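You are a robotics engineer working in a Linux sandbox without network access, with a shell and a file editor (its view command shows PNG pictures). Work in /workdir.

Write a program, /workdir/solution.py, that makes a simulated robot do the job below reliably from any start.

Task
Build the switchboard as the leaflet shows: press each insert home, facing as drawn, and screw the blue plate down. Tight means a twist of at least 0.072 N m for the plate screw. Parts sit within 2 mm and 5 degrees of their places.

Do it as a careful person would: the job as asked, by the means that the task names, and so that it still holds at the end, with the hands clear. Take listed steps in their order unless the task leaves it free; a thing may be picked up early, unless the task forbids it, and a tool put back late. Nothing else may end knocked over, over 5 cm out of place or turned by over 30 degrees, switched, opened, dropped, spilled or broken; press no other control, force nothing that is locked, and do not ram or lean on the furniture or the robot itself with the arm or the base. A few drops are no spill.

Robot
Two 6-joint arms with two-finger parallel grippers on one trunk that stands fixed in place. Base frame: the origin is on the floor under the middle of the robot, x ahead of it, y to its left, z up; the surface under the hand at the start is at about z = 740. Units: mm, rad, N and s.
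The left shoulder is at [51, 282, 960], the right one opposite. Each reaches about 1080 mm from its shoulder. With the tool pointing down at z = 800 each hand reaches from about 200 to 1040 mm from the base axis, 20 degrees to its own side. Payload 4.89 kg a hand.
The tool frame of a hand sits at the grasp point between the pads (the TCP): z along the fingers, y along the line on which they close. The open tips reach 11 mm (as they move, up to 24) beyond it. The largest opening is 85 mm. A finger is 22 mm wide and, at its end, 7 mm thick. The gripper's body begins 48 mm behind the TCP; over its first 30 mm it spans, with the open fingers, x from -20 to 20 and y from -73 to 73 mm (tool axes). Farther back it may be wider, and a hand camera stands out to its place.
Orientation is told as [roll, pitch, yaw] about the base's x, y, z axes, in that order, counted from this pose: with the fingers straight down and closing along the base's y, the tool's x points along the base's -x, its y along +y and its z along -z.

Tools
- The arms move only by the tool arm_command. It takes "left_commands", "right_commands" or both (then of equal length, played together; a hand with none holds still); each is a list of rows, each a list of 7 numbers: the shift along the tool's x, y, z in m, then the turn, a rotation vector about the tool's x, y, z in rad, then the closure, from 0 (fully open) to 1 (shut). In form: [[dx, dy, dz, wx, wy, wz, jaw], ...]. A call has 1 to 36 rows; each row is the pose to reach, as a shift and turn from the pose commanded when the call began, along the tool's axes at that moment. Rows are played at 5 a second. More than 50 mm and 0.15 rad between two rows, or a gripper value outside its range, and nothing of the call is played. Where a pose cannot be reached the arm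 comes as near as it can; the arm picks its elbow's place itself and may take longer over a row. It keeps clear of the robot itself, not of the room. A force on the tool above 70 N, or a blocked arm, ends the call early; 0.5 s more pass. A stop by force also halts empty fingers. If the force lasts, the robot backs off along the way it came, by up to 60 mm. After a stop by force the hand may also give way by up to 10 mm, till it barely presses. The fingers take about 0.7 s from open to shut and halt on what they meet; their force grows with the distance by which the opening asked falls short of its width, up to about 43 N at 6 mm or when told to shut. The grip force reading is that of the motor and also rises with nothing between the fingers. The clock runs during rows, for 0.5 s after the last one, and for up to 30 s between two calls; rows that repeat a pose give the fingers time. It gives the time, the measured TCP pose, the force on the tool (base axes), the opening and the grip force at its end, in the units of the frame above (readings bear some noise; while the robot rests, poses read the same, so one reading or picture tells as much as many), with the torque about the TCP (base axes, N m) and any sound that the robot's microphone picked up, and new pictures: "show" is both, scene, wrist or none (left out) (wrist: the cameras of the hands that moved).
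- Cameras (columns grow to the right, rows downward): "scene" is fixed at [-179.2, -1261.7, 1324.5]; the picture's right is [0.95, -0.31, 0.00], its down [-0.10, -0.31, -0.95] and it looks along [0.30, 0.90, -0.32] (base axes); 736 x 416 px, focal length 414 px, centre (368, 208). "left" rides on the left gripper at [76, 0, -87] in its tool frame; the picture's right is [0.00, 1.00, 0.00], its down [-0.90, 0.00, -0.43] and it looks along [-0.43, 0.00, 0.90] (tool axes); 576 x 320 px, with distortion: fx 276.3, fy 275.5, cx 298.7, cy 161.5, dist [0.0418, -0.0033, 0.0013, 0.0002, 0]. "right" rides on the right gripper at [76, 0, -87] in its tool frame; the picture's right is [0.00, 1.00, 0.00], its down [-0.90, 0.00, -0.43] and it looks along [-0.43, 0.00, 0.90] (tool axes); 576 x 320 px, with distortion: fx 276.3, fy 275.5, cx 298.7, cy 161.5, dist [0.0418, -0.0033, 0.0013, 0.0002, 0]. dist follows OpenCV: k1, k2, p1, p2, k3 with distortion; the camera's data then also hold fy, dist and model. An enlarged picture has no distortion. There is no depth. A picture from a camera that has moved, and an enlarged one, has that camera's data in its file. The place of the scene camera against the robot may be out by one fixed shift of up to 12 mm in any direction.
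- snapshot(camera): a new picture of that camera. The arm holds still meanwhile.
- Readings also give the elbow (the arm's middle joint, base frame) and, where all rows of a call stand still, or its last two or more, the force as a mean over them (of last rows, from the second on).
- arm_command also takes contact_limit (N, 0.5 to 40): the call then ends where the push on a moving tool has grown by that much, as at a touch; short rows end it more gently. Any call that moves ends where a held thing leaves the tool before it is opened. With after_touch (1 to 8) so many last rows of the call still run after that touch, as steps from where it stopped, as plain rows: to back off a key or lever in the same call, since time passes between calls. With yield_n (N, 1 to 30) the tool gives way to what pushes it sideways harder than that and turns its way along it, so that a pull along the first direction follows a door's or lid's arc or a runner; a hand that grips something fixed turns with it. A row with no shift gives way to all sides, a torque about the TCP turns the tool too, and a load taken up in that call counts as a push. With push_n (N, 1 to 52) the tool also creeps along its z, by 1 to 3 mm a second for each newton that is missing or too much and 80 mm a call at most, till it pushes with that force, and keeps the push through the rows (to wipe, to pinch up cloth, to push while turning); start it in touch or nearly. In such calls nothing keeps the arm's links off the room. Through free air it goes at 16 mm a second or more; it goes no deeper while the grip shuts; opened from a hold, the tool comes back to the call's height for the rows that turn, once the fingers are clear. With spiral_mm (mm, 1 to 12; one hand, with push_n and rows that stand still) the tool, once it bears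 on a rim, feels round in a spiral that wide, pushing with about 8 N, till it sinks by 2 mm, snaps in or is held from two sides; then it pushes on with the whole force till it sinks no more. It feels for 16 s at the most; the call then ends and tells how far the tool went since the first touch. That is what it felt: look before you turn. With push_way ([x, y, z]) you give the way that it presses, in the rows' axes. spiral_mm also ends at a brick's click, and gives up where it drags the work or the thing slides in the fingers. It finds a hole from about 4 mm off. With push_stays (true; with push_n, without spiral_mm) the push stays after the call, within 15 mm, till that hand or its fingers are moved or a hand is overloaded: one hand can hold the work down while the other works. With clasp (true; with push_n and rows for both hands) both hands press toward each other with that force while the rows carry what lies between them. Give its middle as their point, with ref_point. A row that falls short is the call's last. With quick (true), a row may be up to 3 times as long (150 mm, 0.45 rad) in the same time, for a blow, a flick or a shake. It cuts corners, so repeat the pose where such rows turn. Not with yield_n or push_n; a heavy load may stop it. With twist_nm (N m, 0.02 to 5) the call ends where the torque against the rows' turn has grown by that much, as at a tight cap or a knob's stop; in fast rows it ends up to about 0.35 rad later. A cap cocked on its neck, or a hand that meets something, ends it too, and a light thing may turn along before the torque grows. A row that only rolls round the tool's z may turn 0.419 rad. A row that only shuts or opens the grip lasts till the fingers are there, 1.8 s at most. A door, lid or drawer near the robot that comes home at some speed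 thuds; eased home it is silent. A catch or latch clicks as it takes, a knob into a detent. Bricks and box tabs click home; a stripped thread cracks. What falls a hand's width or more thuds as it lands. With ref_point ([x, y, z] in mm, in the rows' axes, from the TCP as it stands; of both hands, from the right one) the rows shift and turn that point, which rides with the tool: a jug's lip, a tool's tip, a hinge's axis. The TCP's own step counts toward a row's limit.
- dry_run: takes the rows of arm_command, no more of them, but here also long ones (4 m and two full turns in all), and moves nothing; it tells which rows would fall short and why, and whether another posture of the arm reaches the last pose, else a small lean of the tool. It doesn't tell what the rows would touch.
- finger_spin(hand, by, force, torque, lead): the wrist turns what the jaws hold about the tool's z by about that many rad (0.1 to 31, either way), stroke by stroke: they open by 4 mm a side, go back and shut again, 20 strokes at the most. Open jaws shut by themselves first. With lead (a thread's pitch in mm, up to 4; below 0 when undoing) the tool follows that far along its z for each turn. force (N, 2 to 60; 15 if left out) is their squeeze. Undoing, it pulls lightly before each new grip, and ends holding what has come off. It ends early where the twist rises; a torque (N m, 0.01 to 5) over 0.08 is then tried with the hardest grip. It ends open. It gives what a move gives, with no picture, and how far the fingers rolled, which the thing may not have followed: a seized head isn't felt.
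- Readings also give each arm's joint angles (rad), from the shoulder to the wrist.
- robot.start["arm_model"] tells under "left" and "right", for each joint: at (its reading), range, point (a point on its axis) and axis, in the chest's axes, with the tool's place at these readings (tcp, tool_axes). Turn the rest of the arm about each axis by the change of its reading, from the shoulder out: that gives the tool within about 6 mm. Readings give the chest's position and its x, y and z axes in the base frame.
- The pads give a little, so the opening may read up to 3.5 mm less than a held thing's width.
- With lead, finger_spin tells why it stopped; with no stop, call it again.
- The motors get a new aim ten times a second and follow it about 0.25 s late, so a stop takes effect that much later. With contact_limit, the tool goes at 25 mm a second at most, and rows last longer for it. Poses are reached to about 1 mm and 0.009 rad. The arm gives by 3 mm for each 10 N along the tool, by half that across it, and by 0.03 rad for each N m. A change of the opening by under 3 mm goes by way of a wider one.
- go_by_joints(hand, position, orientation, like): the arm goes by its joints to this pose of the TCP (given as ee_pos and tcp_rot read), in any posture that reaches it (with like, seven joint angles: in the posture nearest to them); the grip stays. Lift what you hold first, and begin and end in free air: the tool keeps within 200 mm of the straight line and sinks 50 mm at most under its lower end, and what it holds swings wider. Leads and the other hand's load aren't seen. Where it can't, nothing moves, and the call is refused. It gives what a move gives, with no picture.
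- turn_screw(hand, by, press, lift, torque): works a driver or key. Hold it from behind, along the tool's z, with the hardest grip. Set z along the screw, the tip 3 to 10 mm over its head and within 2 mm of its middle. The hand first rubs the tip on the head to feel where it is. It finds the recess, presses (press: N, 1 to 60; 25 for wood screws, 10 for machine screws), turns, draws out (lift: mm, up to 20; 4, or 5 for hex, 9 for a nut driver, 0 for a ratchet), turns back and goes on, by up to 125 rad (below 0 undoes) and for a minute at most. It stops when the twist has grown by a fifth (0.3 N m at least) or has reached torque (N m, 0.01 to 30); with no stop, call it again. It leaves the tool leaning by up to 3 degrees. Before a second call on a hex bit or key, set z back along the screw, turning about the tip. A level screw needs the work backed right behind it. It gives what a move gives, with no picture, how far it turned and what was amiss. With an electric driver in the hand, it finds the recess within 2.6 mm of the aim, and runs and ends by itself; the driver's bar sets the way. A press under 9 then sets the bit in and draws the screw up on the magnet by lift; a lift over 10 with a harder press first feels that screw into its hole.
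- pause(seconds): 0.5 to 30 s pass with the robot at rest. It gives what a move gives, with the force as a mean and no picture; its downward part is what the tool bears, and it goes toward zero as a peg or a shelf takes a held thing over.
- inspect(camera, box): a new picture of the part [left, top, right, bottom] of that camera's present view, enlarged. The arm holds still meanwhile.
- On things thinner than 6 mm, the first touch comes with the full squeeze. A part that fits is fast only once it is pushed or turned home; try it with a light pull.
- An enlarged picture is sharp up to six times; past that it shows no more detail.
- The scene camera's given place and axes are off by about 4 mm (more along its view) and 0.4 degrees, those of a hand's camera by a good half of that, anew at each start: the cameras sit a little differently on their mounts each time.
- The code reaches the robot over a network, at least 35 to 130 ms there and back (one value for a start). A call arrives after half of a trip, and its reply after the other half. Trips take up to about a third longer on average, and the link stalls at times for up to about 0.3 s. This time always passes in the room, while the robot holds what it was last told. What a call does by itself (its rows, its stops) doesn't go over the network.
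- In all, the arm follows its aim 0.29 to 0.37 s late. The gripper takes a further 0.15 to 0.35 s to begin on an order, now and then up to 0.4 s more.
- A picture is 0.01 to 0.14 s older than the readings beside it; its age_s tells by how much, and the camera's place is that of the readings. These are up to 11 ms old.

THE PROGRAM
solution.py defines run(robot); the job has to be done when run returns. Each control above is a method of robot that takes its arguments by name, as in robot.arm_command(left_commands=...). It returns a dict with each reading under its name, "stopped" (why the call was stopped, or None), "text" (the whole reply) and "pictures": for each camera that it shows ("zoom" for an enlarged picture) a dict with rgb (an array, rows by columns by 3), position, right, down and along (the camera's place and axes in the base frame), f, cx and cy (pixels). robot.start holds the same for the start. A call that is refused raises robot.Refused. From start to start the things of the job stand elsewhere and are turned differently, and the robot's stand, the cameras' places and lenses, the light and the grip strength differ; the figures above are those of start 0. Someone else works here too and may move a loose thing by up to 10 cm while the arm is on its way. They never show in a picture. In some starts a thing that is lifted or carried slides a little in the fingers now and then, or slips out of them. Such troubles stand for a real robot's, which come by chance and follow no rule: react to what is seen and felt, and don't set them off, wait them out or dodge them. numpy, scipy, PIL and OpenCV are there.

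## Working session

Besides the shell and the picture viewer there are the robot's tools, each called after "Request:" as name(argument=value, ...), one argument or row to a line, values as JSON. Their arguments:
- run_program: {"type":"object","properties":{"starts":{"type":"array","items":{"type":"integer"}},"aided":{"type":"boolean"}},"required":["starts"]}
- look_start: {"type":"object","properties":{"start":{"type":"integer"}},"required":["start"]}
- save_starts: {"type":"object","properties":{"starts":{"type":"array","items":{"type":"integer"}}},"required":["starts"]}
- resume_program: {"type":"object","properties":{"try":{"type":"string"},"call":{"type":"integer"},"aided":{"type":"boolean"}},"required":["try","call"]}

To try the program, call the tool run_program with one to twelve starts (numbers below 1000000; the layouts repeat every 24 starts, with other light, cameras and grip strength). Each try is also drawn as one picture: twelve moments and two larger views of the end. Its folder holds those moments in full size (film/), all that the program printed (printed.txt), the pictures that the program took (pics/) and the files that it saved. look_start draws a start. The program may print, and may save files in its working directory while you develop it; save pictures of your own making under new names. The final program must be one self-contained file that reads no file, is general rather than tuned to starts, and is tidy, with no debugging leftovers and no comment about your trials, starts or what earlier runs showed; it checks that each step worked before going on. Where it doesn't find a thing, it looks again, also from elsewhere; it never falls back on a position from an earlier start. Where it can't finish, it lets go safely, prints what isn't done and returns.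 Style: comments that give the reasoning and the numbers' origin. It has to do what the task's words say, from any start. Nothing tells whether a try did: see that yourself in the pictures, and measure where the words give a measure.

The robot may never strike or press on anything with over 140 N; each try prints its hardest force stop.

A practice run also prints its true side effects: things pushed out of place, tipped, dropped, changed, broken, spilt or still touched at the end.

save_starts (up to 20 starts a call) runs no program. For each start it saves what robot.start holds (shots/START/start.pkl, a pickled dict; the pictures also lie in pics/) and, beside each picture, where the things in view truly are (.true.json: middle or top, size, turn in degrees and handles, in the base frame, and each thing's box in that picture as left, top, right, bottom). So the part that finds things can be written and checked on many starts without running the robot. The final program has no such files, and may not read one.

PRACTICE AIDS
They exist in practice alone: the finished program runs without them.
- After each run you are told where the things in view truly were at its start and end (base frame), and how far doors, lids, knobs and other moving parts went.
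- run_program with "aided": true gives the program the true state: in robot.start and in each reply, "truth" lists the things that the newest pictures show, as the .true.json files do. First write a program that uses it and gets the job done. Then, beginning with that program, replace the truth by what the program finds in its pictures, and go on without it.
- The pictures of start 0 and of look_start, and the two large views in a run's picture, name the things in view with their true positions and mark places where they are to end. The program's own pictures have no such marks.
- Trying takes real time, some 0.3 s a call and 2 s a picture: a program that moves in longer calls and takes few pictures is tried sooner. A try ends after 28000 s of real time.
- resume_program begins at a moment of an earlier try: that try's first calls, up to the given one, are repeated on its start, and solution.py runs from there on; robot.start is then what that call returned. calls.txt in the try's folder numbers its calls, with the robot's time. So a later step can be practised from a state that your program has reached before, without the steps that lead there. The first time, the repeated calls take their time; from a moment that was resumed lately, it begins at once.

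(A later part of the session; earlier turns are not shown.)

Request:
run_program(
  starts=[120,123,124,125,128,131,135,136,137,142],
)

```text
start 120: the program ran to its end; ended at 3387 s after 1609 calls; force stops 0; side effects: none; picture: runs/038_start120/film.png
truly, at the start (base frame, mm): wooden switchboard base middle [752.0, -128.0, 757.0], turned -86.0 degrees; blue face plate middle [764.0, -372.0, 746.0], turned -6.0 degrees; three pin socket middle [780.0, 63.0, 755.0], turned 155.0 degrees; three pin socket middle [747.0, 272.0, 755.0], turned -133.0 degrees; three pin socket middle [903.0, -92.0, 755.0], turned -69.0 degrees; iron regulator middle [931.0, 195.0, 759.0], turned -175.0 degrees; fuse base middle [932.0, 10.0, 755.0], turned 180.0 degrees; red main switch middle [658.0, 209.0, 757.0], turned 134.0 degrees; cream switch middle [640.0, 122.0, 757.0], turned 23.0 degrees; cream switch middle [562.0, 189.0, 757.0], turned -151.0 degrees; cream switch middle [565.0, 256.0, 757.0], turned 20.0 degrees; green pilot lamp middle [827.0, 180.0, 756.0], turned -30.0 degrees; black charging outlet middle [641.0, 43.0, 755.0], turned -14.0 degrees; white fuse bridge middle [641.0, -49.0, 752.0], turned -15.0 degrees; plate screw middle [598.0, -312.0, 750.0], turned 46.0 degrees; plate screw middle [684.0, 27.0, 750.0], turned 26.0 degrees
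truly, at the end (base frame, mm): wooden switchboard base middle [737.0, -121.0, 757.0], turned -84.0 degrees; blue face plate middle [737.0, -121.0, 780.0], turned -84.0 degrees; three pin socket middle [768.0, -92.0, 769.0], turned -84.0 degrees; three pin socket middle [773.0, -144.0, 769.0], turned -84.0 degrees; three pin socket middle [763.0, -40.0, 769.0], turned -85.0 degrees; iron regulator middle [779.0, -195.0, 774.0], turned -84.0 degrees; fuse base middle [694.0, -38.0, 769.0], turned 96.0 degrees; red main switch middle [697.0, -67.0, 771.0], turned -84.0 degrees; cream switch middle [703.0, -124.0, 771.0], turned -84.0 degrees; cream switch middle [706.0, -153.0, 771.0], turned -84.0 degrees; cream switch middle [700.0, -96.0, 771.0], turned -84.0 degrees; green pilot lamp middle [709.0, -182.0, 770.0], turned -84.0 degrees; black charging outlet middle [712.0, -211.0, 769.0], turned -84.0 degrees; white fuse bridge middle [694.0, -38.0, 784.0], turned -84.0 degrees; plate screw middle [683.0, -241.0, 771.0], turned 54.0 degrees; plate screw middle [660.0, -14.0, 771.0], turned -75.0 degrees
5597s real, 655s cpu, 1228 calls, 383 views
The socket: it is not between the fingers; trying again.
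While getting clear: it slipped out of the fingers
The screwdriver: it slipped out of the fingers; trying again.
The screwdriver: it slipped out of the fingers; trying again.
The screwdriver: it slipped out of the fingers; trying again.
While getting clear: it slipped out of the fingers

start 123: the program ran to its end; ended at 3079 s after 1412 calls; force stops 0; side effects: none; picture: runs/038_start123/film.png
truly, at the start (base frame, mm): wooden switchboard base middle [842.0, -76.0, 757.0], turned -92.0 degrees; blue face plate middle [795.0, -330.0, 746.0], turned 0.0 degrees; three pin socket middle [936.0, 202.0, 755.0], turned -40.0 degrees; three pin socket middle [768.0, 293.0, 755.0], turned 52.0 degrees; three pin socket middle [983.0, 305.0, 755.0], turned -104.0 degrees; iron regulator middle [966.0, -100.0, 759.0], turned 162.0 degrees; fuse base middle [698.0, 162.0, 755.0], turned 18.0 degrees; red main switch middle [779.0, 133.0, 757.0], turned 132.0 degrees; cream switch middle [844.0, 165.0, 757.0], turned 79.0 degrees; cream switch middle [743.0, 77.0, 757.0], turned 84.0 degrees; cream switch middle [906.0, 323.0, 757.0], turned 94.0 degrees; green pilot lamp middle [717.0, 372.0, 756.0], turned -81.0 degrees; black charging outlet middle [673.0, -219.0, 755.0], turned -111.0 degrees; white fuse bridge middle [952.0, -28.0, 752.0], turned -157.0 degrees; plate screw middle [703.0, 228.0, 750.0], turned 167.0 degrees; plate screw middle [850.0, 250.0, 750.0], turned 174.0 degrees
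truly, at the end (base frame, mm): wooden switchboard base middle [838.0, -74.0, 757.0], turned -93.0 degrees; blue face plate middle [838.0, -74.0, 780.0], turned -93.0 degrees; three pin socket middle [876.0, 2.0, 769.0], turned -93.0 degrees; three pin socket middle [873.0, -50.0, 769.0], turned -93.0 degrees; three pin socket middle [870.0, -102.0, 769.0], turned -93.0 degrees; iron regulator middle [868.0, -154.0, 774.0], turned -93.0 degrees; fuse base middle [809.0, 14.0, 769.0], turned 87.0 degrees; red main switch middle [807.0, -15.0, 771.0], turned -94.0 degrees; cream switch middle [804.0, -73.0, 771.0], turned -93.0 degrees; cream switch middle [805.0, -44.0, 771.0], turned -93.0 degrees; cream switch middle [802.0, -101.0, 771.0], turned -93.0 degrees; green pilot lamp middle [801.0, -130.0, 770.0], turned -93.0 degrees; black charging outlet middle [799.0, -159.0, 769.0], turned -93.0 degrees; white fuse bridge middle [809.0, 14.0, 784.0], turned -94.0 degrees; plate screw middle [778.0, 43.0, 771.0], turned 56.0 degrees; plate screw middle [910.0, 36.0, 771.0], turned 116.0 degrees
5020s real, 509s cpu, 1086 calls, 328 views

start 124: the program ran to its end; ended at 2965 s after 1394 calls; force stops 0; side effects: none; picture: runs/038_start124/film.png
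truly, at the start (base frame, mm): wooden switchboard base middle [582.0, -95.0, 757.0], turned -93.0 degrees; blue face plate middle [589.0, -313.0, 746.0], turned 0.0 degrees; three pin socket middle [716.0, 106.0, 755.0], turned 170.0 degrees; three pin socket middle [487.0, 231.0, 755.0], turned -123.0 degrees; three pin socket middle [779.0, 293.0, 755.0], turned -162.0 degrees; iron regulator middle [445.0, 325.0, 759.0], turned 127.0 degrees; fuse base middle [711.0, -56.0, 755.0], turned 127.0 degrees; red main switch middle [394.0, 244.0, 757.0], turned -29.0 degrees; cream switch middle [390.0, -254.0, 757.0], turned 4.0 degrees; cream switch middle [389.0, 66.0, 757.0], turned 122.0 degrees; cream switch middle [650.0, 84.0, 757.0], turned -131.0 degrees; green pilot lamp middle [543.0, 309.0, 756.0], turned 149.0 degrees; black charging outlet middle [588.0, 197.0, 755.0], turned 12.0 degrees; white fuse bridge middle [494.0, 141.0, 752.0], turned -122.0 degrees; plate screw middle [467.0, -145.0, 750.0], turned -164.0 degrees; plate screw middle [578.0, 137.0, 750.0], turned -165.0 degrees
truly, at the end (base frame, mm): wooden switchboard base middle [581.0, -89.0, 757.0], turned -92.0 degrees; blue face plate middle [581.0, -88.0, 780.0], turned -92.0 degrees; three pin socket middle [616.0, -64.0, 769.0], turned -92.0 degrees; three pin socket middle [617.0, -12.0, 769.0], turned -92.0 degrees; three pin socket middle [614.0, -116.0, 769.0], turned -92.0 degrees; iron regulator middle [612.0, -168.0, 774.0], turned -92.0 degrees; fuse base middle [550.0, 0.0, 769.0], turned 88.0 degrees; red main switch middle [549.0, -29.0, 771.0], turned -91.0 degrees; cream switch middle [548.0, -58.0, 771.0], turned -92.0 degrees; cream switch middle [547.0, -87.0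, 771.0], turned -92.0 degrees; cream switch middle [546.0, -116.0, 771.0], turned -92.0 degrees; green pilot lamp middle [545.0, -145.0, 770.0], turned 88.0 degrees; black charging outlet middle [544.0, -174.0, 769.0], turned -92.0 degrees; white fuse bridge middle [550.0, 0.0, 784.0], turned 88.0 degrees; plate screw middle [650.0, 23.0, 771.0], turned -121.0 degrees; plate screw middle [643.0, -205.0, 771.0], turned 127.0 degrees
4912s real, 577s cpu, 1069 calls, 327 views

start 125: the program ran to its end; ended at 3832 s after 1720 calls; force stops 0; side effects: none; picture: runs/038_start125/film.png
truly, at the start (base frame, mm): wooden switchboard base middle [805.0, -52.0, 757.0], turned -98.0 degrees; blue face plate middle [797.0, -284.0, 746.0], turned 2.0 degrees; three pin socket middle [978.0, 13.0, 755.0], turned -78.0 degrees; three pin socket middle [650.0, 407.0, 755.0], turned 23.0 degrees; three pin socket middle [786.0, 355.0, 755.0], turned 19.0 degrees; iron regulator middle [884.0, 131.0, 759.0], turned 68.0 degrees; fuse base middle [801.0, 184.0, 755.0], turned 147.0 degrees; red main switch middle [667.0, 170.0, 757.0], turned 75.0 degrees; cream switch middle [779.0, 434.0, 757.0], turned -121.0 degrees; cream switch middle [813.0, 125.0, 757.0], turned 70.0 degrees; cream switch middle [650.0, 332.0, 757.0], turned 130.0 degrees; green pilot lamp middle [662.0, 260.0, 756.0], turned 114.0 degrees; black charging outlet middle [947.0, 296.0, 755.0], turned -138.0 degrees; white fuse bridge middle [716.0, 188.0, 752.0], turned -9.0 degrees; plate screw middle [742.0, 139.0, 750.0], turned 0.0 degrees; plate screw middle [953.0, -45.0, 750.0], turned 64.0 degrees
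truly, at the end (base frame, mm): wooden switchboard base middle [801.0, -37.0, 757.0], turned -99.0 degrees; blue face plate middle [802.0, -37.0, 780.0], turned -99.0 degrees; three pin socket middle [831.0, -68.0, 769.0], turned -99.0 degrees; three pin socket middle [847.0, 35.0, 769.0], turned -99.0 degrees; three pin socket middle [839.0, -17.0, 769.0], turned -99.0 degrees; iron regulator middle [823.0, -120.0, 774.0], turned -99.0 degrees; fuse base middle [781.0, 54.0, 769.0], turned 81.0 degrees; red main switch middle [777.0, 25.0, 771.0], turned -99.0 degrees; cream switch middle [772.0, -3.0, 771.0], turned -99.0 degrees; cream switch middle [768.0, -32.0, 771.0], turned -99.0 degrees; cream switch middle [763.0, -61.0, 771.0], turned -99.0 degrees; green pilot lamp middle [759.0, -89.0, 770.0], turned 81.0 degrees; black charging outlet middle [754.0, -118.0, 769.0], turned 81.0 degrees; white fuse bridge middle [781.0, 54.0, 784.0], turned -99.0 degrees; plate screw middle [718.0, -140.0, 771.0], turned -36.0 degrees; plate screw middle [884.0, 65.0, 771.0], turned 31.0 degrees
5925s real, 694s cpu, 1296 calls, 426 views
The plate: it slipped out of the fingers; trying again.
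The plate: the right arm stopped short (stopped in row 10 (right hand): the forc
The plate: it slipped out of the fingers; trying again.
The screwdriver: the right arm stopped short (stopped in row 6 (right hand): the
The screwdriver: it is working out of the fingers; trying again.
While getting clear: it slipped out of the fingers
The screwdriver: it has shifted too far in the fingers; trying again.

start 128: the program ran to its end; ended at 2423 s after 689 calls; force stops 0; side effects: none; picture: runs/038_start128/film.png
truly, at the start (base frame, mm): wooden switchboard base middle [685.0, -189.0, 757.0], turned -91.0 degrees; blue face plate middle [645.0, -430.0, 746.0], turned 0.0 degrees; three pin socket middle [727.0, 32.0, 755.0], turned 166.0 degrees; three pin socket middle [780.0, 171.0, 755.0], turned 87.0 degrees; three pin socket middle [606.0, 291.0, 755.0], turned -3.0 degrees; iron regulator middle [597.0, 87.0, 759.0], turned 100.0 degrees; fuse base middle [622.0, 23.0, 755.0], turned 92.0 degrees; red main switch middle [838.0, 79.0, 757.0], turned 134.0 degrees; cream switch middle [878.0, 14.0, 757.0], turned -26.0 degrees; cream switch middle [929.0, 111.0, 757.0], turned -8.0 degrees; cream switch middle [641.0, 152.0, 757.0], turned -53.0 degrees; green pilot lamp middle [857.0, 278.0, 756.0], turned -91.0 degrees; black charging outlet middle [550.0, -272.0, 755.0], turned 108.0 degrees; white fuse bridge middle [493.0, 61.0, 752.0], turned -7.0 degrees; plate screw middle [579.0, -192.0, 750.0], turned 24.0 degrees; plate screw middle [790.0, 21.0, 750.0], turned 151.0 degrees
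truly, at the end (base frame, mm): wooden switchboard base middle [684.0, -188.0, 757.0], turned -91.0 degrees; blue face plate middle [645.0, -430.0, 746.0], turned 0.0 degrees; three pin socket middle [719.0, -110.0, 769.0], turned -91.0 degrees; three pin socket middle [718.0, -214.0, 769.0], turned -90.0 degrees; three pin socket middle [719.0, -162.0, 769.0], turned -91.0 degrees; iron regulator middle [718.0, -266.0, 774.0], turned -90.0 degrees; fuse base middle [651.0, -101.0, 769.0], turned 89.0 degrees; red main switch middle [651.0, -130.0, 771.0], turned -91.0 degrees; cream switch middle [878.0, 14.0, 757.0], turned -26.0 degrees; cream switch middle [929.0, 111.0, 757.0], turned -8.0 degrees; cream switch middle [641.0, 152.0, 757.0], turned -53.0 degrees; green pilot lamp middle [857.0, 278.0, 756.0], turned -91.0 degrees; black charging outlet middle [550.0, -272.0, 755.0], turned 108.0 degrees; white fuse bridge middle [493.0, 61.0, 752.0], turned -7.0 degrees; plate screw middle [579.0, -192.0, 750.0], turned 24.0 degrees; plate screw middle [790.0, 21.0, 750.0], turned 151.0 degrees
3598s real, 945s cpu, 425 calls, 266 views
Stopped: it was not found on the bench.  Not put in: cream switch, cream switch,

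start 131: the program ran to its end; ended at 3094 s after 1499 calls; force stops 0; side effects: none; picture: runs/038_start131/film.png
truly, at the start (base frame, mm): wooden switchboard base middle [822.0, -34.0, 757.0], turned -92.0 degrees; blue face plate middle [801.0, -250.0, 746.0], turned 1.0 degrees; three pin socket middle [962.0, 16.0, 755.0], turned 90.0 degrees; three pin socket middle [742.0, 210.0, 755.0], turned 108.0 degrees; three pin socket middle [668.0, 136.0, 755.0], turned 148.0 degrees; iron regulator middle [908.0, 198.0, 759.0], turned 148.0 degrees; fuse base middle [959.0, 431.0, 755.0], turned -138.0 degrees; red main switch middle [794.0, 396.0, 757.0], turned 103.0 degrees; cream switch middle [658.0, -134.0, 757.0], turned -132.0 degrees; cream switch middle [919.0, 298.0, 757.0], turned 147.0 degrees; cream switch middle [717.0, 387.0, 757.0], turned -2.0 degrees; green pilot lamp middle [843.0, 292.0, 756.0], turned -150.0 degrees; black charging outlet middle [971.0, 78.0, 755.0], turned 1.0 degrees; white fuse bridge middle [882.0, 409.0, 752.0], turned 20.0 degrees; plate screw middle [668.0, 230.0, 750.0], turned 141.0 degrees; plate screw middle [797.0, 314.0, 750.0], turned 29.0 degrees
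truly, at the end (base frame, mm): wooden switchboard base middle [818.0, -32.0, 757.0], turned -93.0 degrees; blue face plate middle [819.0, -32.0, 780.0], turned -93.0 degrees; three pin socket middle [851.0, -59.0, 769.0], turned -93.0 degrees; three pin socket middle [854.0, -8.0, 769.0], turned -93.0 degrees; three pin socket middle [857.0, 44.0, 769.0], turned -93.0 degrees; iron regulator middle [848.0, -111.0, 774.0], turned -93.0 degrees; fuse base middle [789.0, 57.0, 769.0], turned 87.0 degrees; red main switch middle [788.0, 28.0, 771.0], turned -93.0 degrees; cream switch middle [783.0, -59.0, 771.0], turned -93.0 degrees; cream switch middle [785.0, -30.0, 771.0], turned -93.0 degrees; cream switch middle [786.0, -1.0, 771.0], turned -93.0 degrees; green pilot lamp middle [781.0, -88.0, 770.0], turned 87.0 degrees; black charging outlet middle [780.0, -117.0, 769.0], turned -94.0 degrees; white fuse bridge middle [789.0, 57.0, 784.0], turned -94.0 degrees; plate screw middle [878.0, -149.0, 771.0], turned 20.0 degrees; plate screw middle [759.0, 86.0, 771.0], turned -53.0 degrees
4995s real, 481s cpu, 1159 calls, 342 views
The screwdriver: it has shifted too far in the fingers; trying again.

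start 135: the program ran to its end; ended at 3003 s after 1466 calls; force stops 0; side effects: none; picture: runs/038_start135/film.png
truly, at the start (base frame, mm): wooden switchboard base middle [743.0, -17.0, 757.0], turned -89.0 degrees; blue face plate middle [695.0, -280.0, 746.0], turned 0.0 degrees; three pin socket middle [863.0, 220.0, 755.0], turned -128.0 degrees; three pin socket middle [732.0, 312.0, 755.0], turned -88.0 degrees; three pin socket middle [883.0, 121.0, 755.0], turned -59.0 degrees; iron regulator middle [775.0, 229.0, 759.0], turned -147.0 degrees; fuse base middle [879.0, 352.0, 755.0], turned 58.0 degrees; red main switch middle [589.0, 209.0, 757.0], turned -173.0 degrees; cream switch middle [883.0, -113.0, 757.0], turned -136.0 degrees; cream switch middle [527.0, 148.0, 757.0], turned 2.0 degrees; cream switch middle [569.0, 285.0, 757.0], turned 101.0 degrees; green pilot lamp middle [653.0, 268.0, 756.0], turned -23.0 degrees; black charging outlet middle [671.0, 162.0, 755.0], turned -119.0 degrees; white fuse bridge middle [604.0, 98.0, 752.0], turned -158.0 degrees; plate screw middle [620.0, -176.0, 750.0], turned 10.0 degrees; plate screw middle [520.0, 84.0, 750.0], turned -16.0 degrees
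truly, at the end (base frame, mm): wooden switchboard base middle [739.0, -15.0, 757.0], turned -89.0 degrees; blue face plate middle [739.0, -14.0, 780.0], turned -89.0 degrees; three pin socket middle [773.0, -40.0, 769.0], turned -90.0 degrees; three pin socket middle [772.0, 64.0, 769.0], turned -90.0 degrees; three pin socket middle [773.0, 12.0, 769.0], turned -89.0 degrees; iron regulator middle [774.0, -92.0, 774.0], turned -89.0 degrees; fuse base middle [704.0, 72.0, 769.0], turned -89.0 degrees; red main switch middle [705.0, 43.0, 771.0], turned -89.0 degrees; cream switch middle [705.0, -44.0, 771.0], turned -89.0 degrees; cream switch middle [705.0, 14.0, 771.0], turned -89.0 degrees; cream switch middle [705.0, -15.0, 771.0], turned -89.0 degrees; green pilot lamp middle [706.0, -73.0, 770.0], turned 91.0 degrees; black charging outlet middle [706.0, -102.0, 769.0], turned -90.0 degrees; white fuse bridge middle [704.0, 72.0, 784.0], turned -90.0 degrees; plate screw middle [674.0, -129.0, 771.0], turned 3.0 degrees; plate screw middle [672.0, 99.0, 771.0], turned -120.0 degrees
5078s real, 599s cpu, 1137 calls, 331 views
The socket: it is not between the fingers; trying again.

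start 136: the program ran to its end; ended at 3331 s after 1509 calls; force stops 0; side effects: none; picture: runs/038_start136/film.png
truly, at the start (base frame, mm): wooden switchboard base middle [829.0, -56.0, 757.0], turned -97.0 degrees; blue face plate middle [789.0, -280.0, 746.0], turned 0.0 degrees; three pin socket middle [701.0, 243.0, 755.0], turned -36.0 degrees; three pin socket middle [951.0, 277.0, 755.0], turned -67.0 degrees; three pin socket middle [873.0, 194.0, 755.0], turned -13.0 degrees; iron regulator middle [650.0, 380.0, 759.0], turned -7.0 degrees; fuse base middle [793.0, 182.0, 755.0], turned -8.0 degrees; red main switch middle [714.0, 313.0, 757.0], turned -88.0 degrees; cream switch middle [991.0, 161.0, 757.0], turned -176.0 degrees; cream switch middle [625.0, 96.0, 757.0], turned -147.0 degrees; cream switch middle [982.0, -39.0, 757.0], turned -145.0 degrees; green pilot lamp middle [739.0, 374.0, 756.0], turned 63.0 degrees; black charging outlet middle [692.0, 146.0, 755.0], turned -71.0 degrees; white fuse bridge middle [862.0, 135.0, 752.0], turned 56.0 degrees; plate screw middle [627.0, -82.0, 750.0], turned 86.0 degrees; plate screw middle [714.0, -178.0, 750.0], turned -39.0 degrees
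truly, at the end (base frame, mm): wooden switchboard base middle [820.0, -44.0, 757.0], turned -99.0 degrees; blue face plate middle [820.0, -44.0, 780.0], turned -99.0 degrees; three pin socket middle [865.0, 28.0, 769.0], turned -99.0 degrees; three pin socket middle [849.0, -75.0, 769.0], turned -99.0 degrees; three pin socket middle [857.0, -23.0, 769.0], turned -98.0 degrees; iron regulator middle [841.0, -126.0, 774.0], turned -99.0 degrees; fuse base middle [799.0, 47.0, 769.0], turned -99.0 degrees; red main switch middle [795.0, 19.0, 771.0], turned -99.0 degrees; cream switch middle [786.0, -39.0, 771.0], turned -99.0 degrees; cream switch middle [790.0, -10.0, 771.0], turned -99.0 degrees; cream switch middle [782.0, -67.0, 771.0], turned -99.0 degrees; green pilot lamp middle [777.0, -96.0, 770.0], turned -99.0 degrees; black charging outlet middle [773.0, -125.0, 769.0], turned -99.0 degrees; white fuse bridge middle [799.0, 47.0, 784.0], turned -99.0 degrees; plate screw middle [867.0, -167.0, 771.0], turned -10.0 degrees; plate screw middle [772.0, 79.0, 771.0], turned -141.0 degrees
5475s real, 541s cpu, 1167 calls, 344 views
The socket: it is not between the fingers; trying again.
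The screw: the fingers closed to 9 mm, not 5; trying again.

start 137: the program ran to its end; ended at 3556 s after 1594 calls; force stops 0; side effects: none; picture: runs/038_start137/film.png
truly, at the start (base frame, mm): wooden switchboard base middle [807.0, -100.0, 757.0], turned -85.0 degrees; blue face plate middle [848.0, -347.0, 746.0], turned -7.0 degrees; three pin socket middle [682.0, 104.0, 755.0], turned 165.0 degrees; three pin socket middle [862.0, 102.0, 755.0], turned 60.0 degrees; three pin socket middle [955.0, -82.0, 755.0], turned -15.0 degrees; iron regulator middle [764.0, 86.0, 759.0], turned -142.0 degrees; fuse base middle [747.0, 334.0, 755.0], turned -62.0 degrees; red main switch middle [634.0, -175.0, 757.0], turned -9.0 degrees; cream switch middle [709.0, 179.0, 757.0], turned 6.0 degrees; cream switch middle [1016.0, 141.0, 757.0], turned 158.0 degrees; cream switch middle [819.0, 330.0, 757.0], turned -173.0 degrees; green pilot lamp middle [652.0, 301.0, 756.0], turned 134.0 degrees; black charging outlet middle [984.0, 57.0, 755.0], turned -143.0 degrees; white fuse bridge middle [899.0, 162.0, 752.0], turned 119.0 degrees; plate screw middle [778.0, 199.0, 750.0], turned -164.0 degrees; plate screw middle [622.0, -74.0, 750.0], turned 73.0 degrees
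truly, at the end (base frame, mm): wooden switchboard base middle [805.0, -101.0, 757.0], turned -85.0 degrees; blue face plate middle [806.0, -101.0, 780.0], turned -85.0 degrees; three pin socket middle [833.0, -20.0, 769.0], turned -85.0 degrees; three pin socket middle [837.0, -72.0, 769.0], turned -85.0 degrees; three pin socket middle [841.0, -124.0, 769.0], turned -85.0 degrees; iron regulator middle [845.0, -176.0, 774.0], turned -86.0 degrees; fuse base middle [764.0, -17.0, 769.0], turned -86.0 degrees; red main switch middle [767.0, -46.0, 771.0], turned -85.0 degrees; cream switch middle [769.0, -75.0, 771.0], turned -85.0 degrees; cream switch middle [774.0, -133.0, 771.0], turned -85.0 degrees; cream switch middle [771.0, -104.0, 771.0], turned -85.0 degrees; green pilot lamp middle [776.0, -161.0, 770.0], turned 94.0 degrees; black charging outlet middle [778.0, -190.0, 769.0], turned -86.0 degrees; white fuse bridge middle [764.0, -17.0, 784.0], turned 94.0 degrees; plate screw middle [862.0, 18.0, 771.0], turned -158.0 degrees; plate screw middle [730.0, 7.0, 771.0], turned 150.0 degrees
5694s real, 635s cpu, 1208 calls, 388 views
The screwdriver: it has shifted too far in the fingers; trying again.
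The screwdriver: it slipped out of the fingers; trying again.
The screwdriver: it slipped out of the fingers; trying again.
The screwdriver: it has shifted too far in the fingers; trying again.
While getting clear: it slipped out of the fingers

start 142: the program ran to its end; ended at 3690 s after 1605 calls; force stops 0; side effects: none; picture: runs/038_start142/film.png
truly, at the start (base frame, mm): wooden switchboard base middle [840.0, -107.0, 757.0], turned -85.0 degrees; blue face plate middle [737.0, -338.0, 746.0], turned -3.0 degrees; three pin socket middle [944.0, 260.0, 755.0], turned -120.0 degrees; three pin socket middle [618.0, 281.0, 755.0], turned 96.0 degrees; three pin socket middle [715.0, 93.0, 755.0], turned 88.0 degrees; iron regulator middle [924.0, 80.0, 759.0], turned -141.0 degrees; fuse base middle [1017.0, 209.0, 755.0], turned 67.0 degrees; red main switch middle [650.0, 84.0, 757.0], turned 32.0 degrees; cream switch middle [711.0, 18.0, 757.0], turned 97.0 degrees; cream switch middle [853.0, 74.0, 757.0], turned -16.0 degrees; cream switch middle [609.0, 209.0, 757.0], turned 134.0 degrees; green pilot lamp middle [717.0, -65.0, 756.0], turned 177.0 degrees; black charging outlet middle [638.0, -181.0, 755.0], turned 136.0 degrees; white fuse bridge middle [775.0, 249.0, 752.0], turned 53.0 degrees; plate screw middle [745.0, 209.0, 750.0], turned -36.0 degrees; plate screw middle [615.0, 37.0, 750.0], turned -52.0 degrees
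truly, at the end (base frame, mm): wooden switchboard base middle [838.0, -99.0, 757.0], turned -86.0 degrees; blue face plate middle [838.0, -100.0, 780.0], turned -86.0 degrees; three pin socket middle [874.0, -123.0, 769.0], turned -86.0 degrees; three pin socket middle [867.0, -19.0, 769.0], turned -86.0 degrees; three pin socket middle [870.0, -71.0, 769.0], turned -86.0 degrees; iron regulator middle [877.0, -175.0, 774.0], turned -86.0 degrees; fuse base middle [798.0, -15.0, 769.0], turned 94.0 degrees; red main switch middle [800.0, -44.0, 771.0], turned -86.0 degrees; cream switch middle [804.0, -102.0, 771.0], turned -86.0 degrees; cream switch middle [802.0, -73.0, 771.0], turned -86.0 degrees; cream switch middle [806.0, -131.0, 771.0], turned -86.0 degrees; green pilot lamp middle [808.0, -160.0, 770.0], turned -86.0 degrees; black charging outlet middle [810.0, -189.0, 769.0], turned -87.0 degrees; white fuse bridge middle [798.0, -15.0, 784.0], turned -86.0 degrees; plate screw middle [765.0, 10.0, 771.0], turned -137.0 degrees; plate screw middle [780.0, -218.0, 771.0], turned -72.0 degrees
5776s real, 767s cpu, 1218 calls, 389 views
The socket: it slipped out of the fingers; trying again.
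The cream switch: it slipped out of the fingers; trying again.
The screw: it slipped out of the fingers; trying again.
The screw: the left arm stopped short (stopped in row 10 (left hand): the force 
While getting clear: it slipped out of the fingers
```

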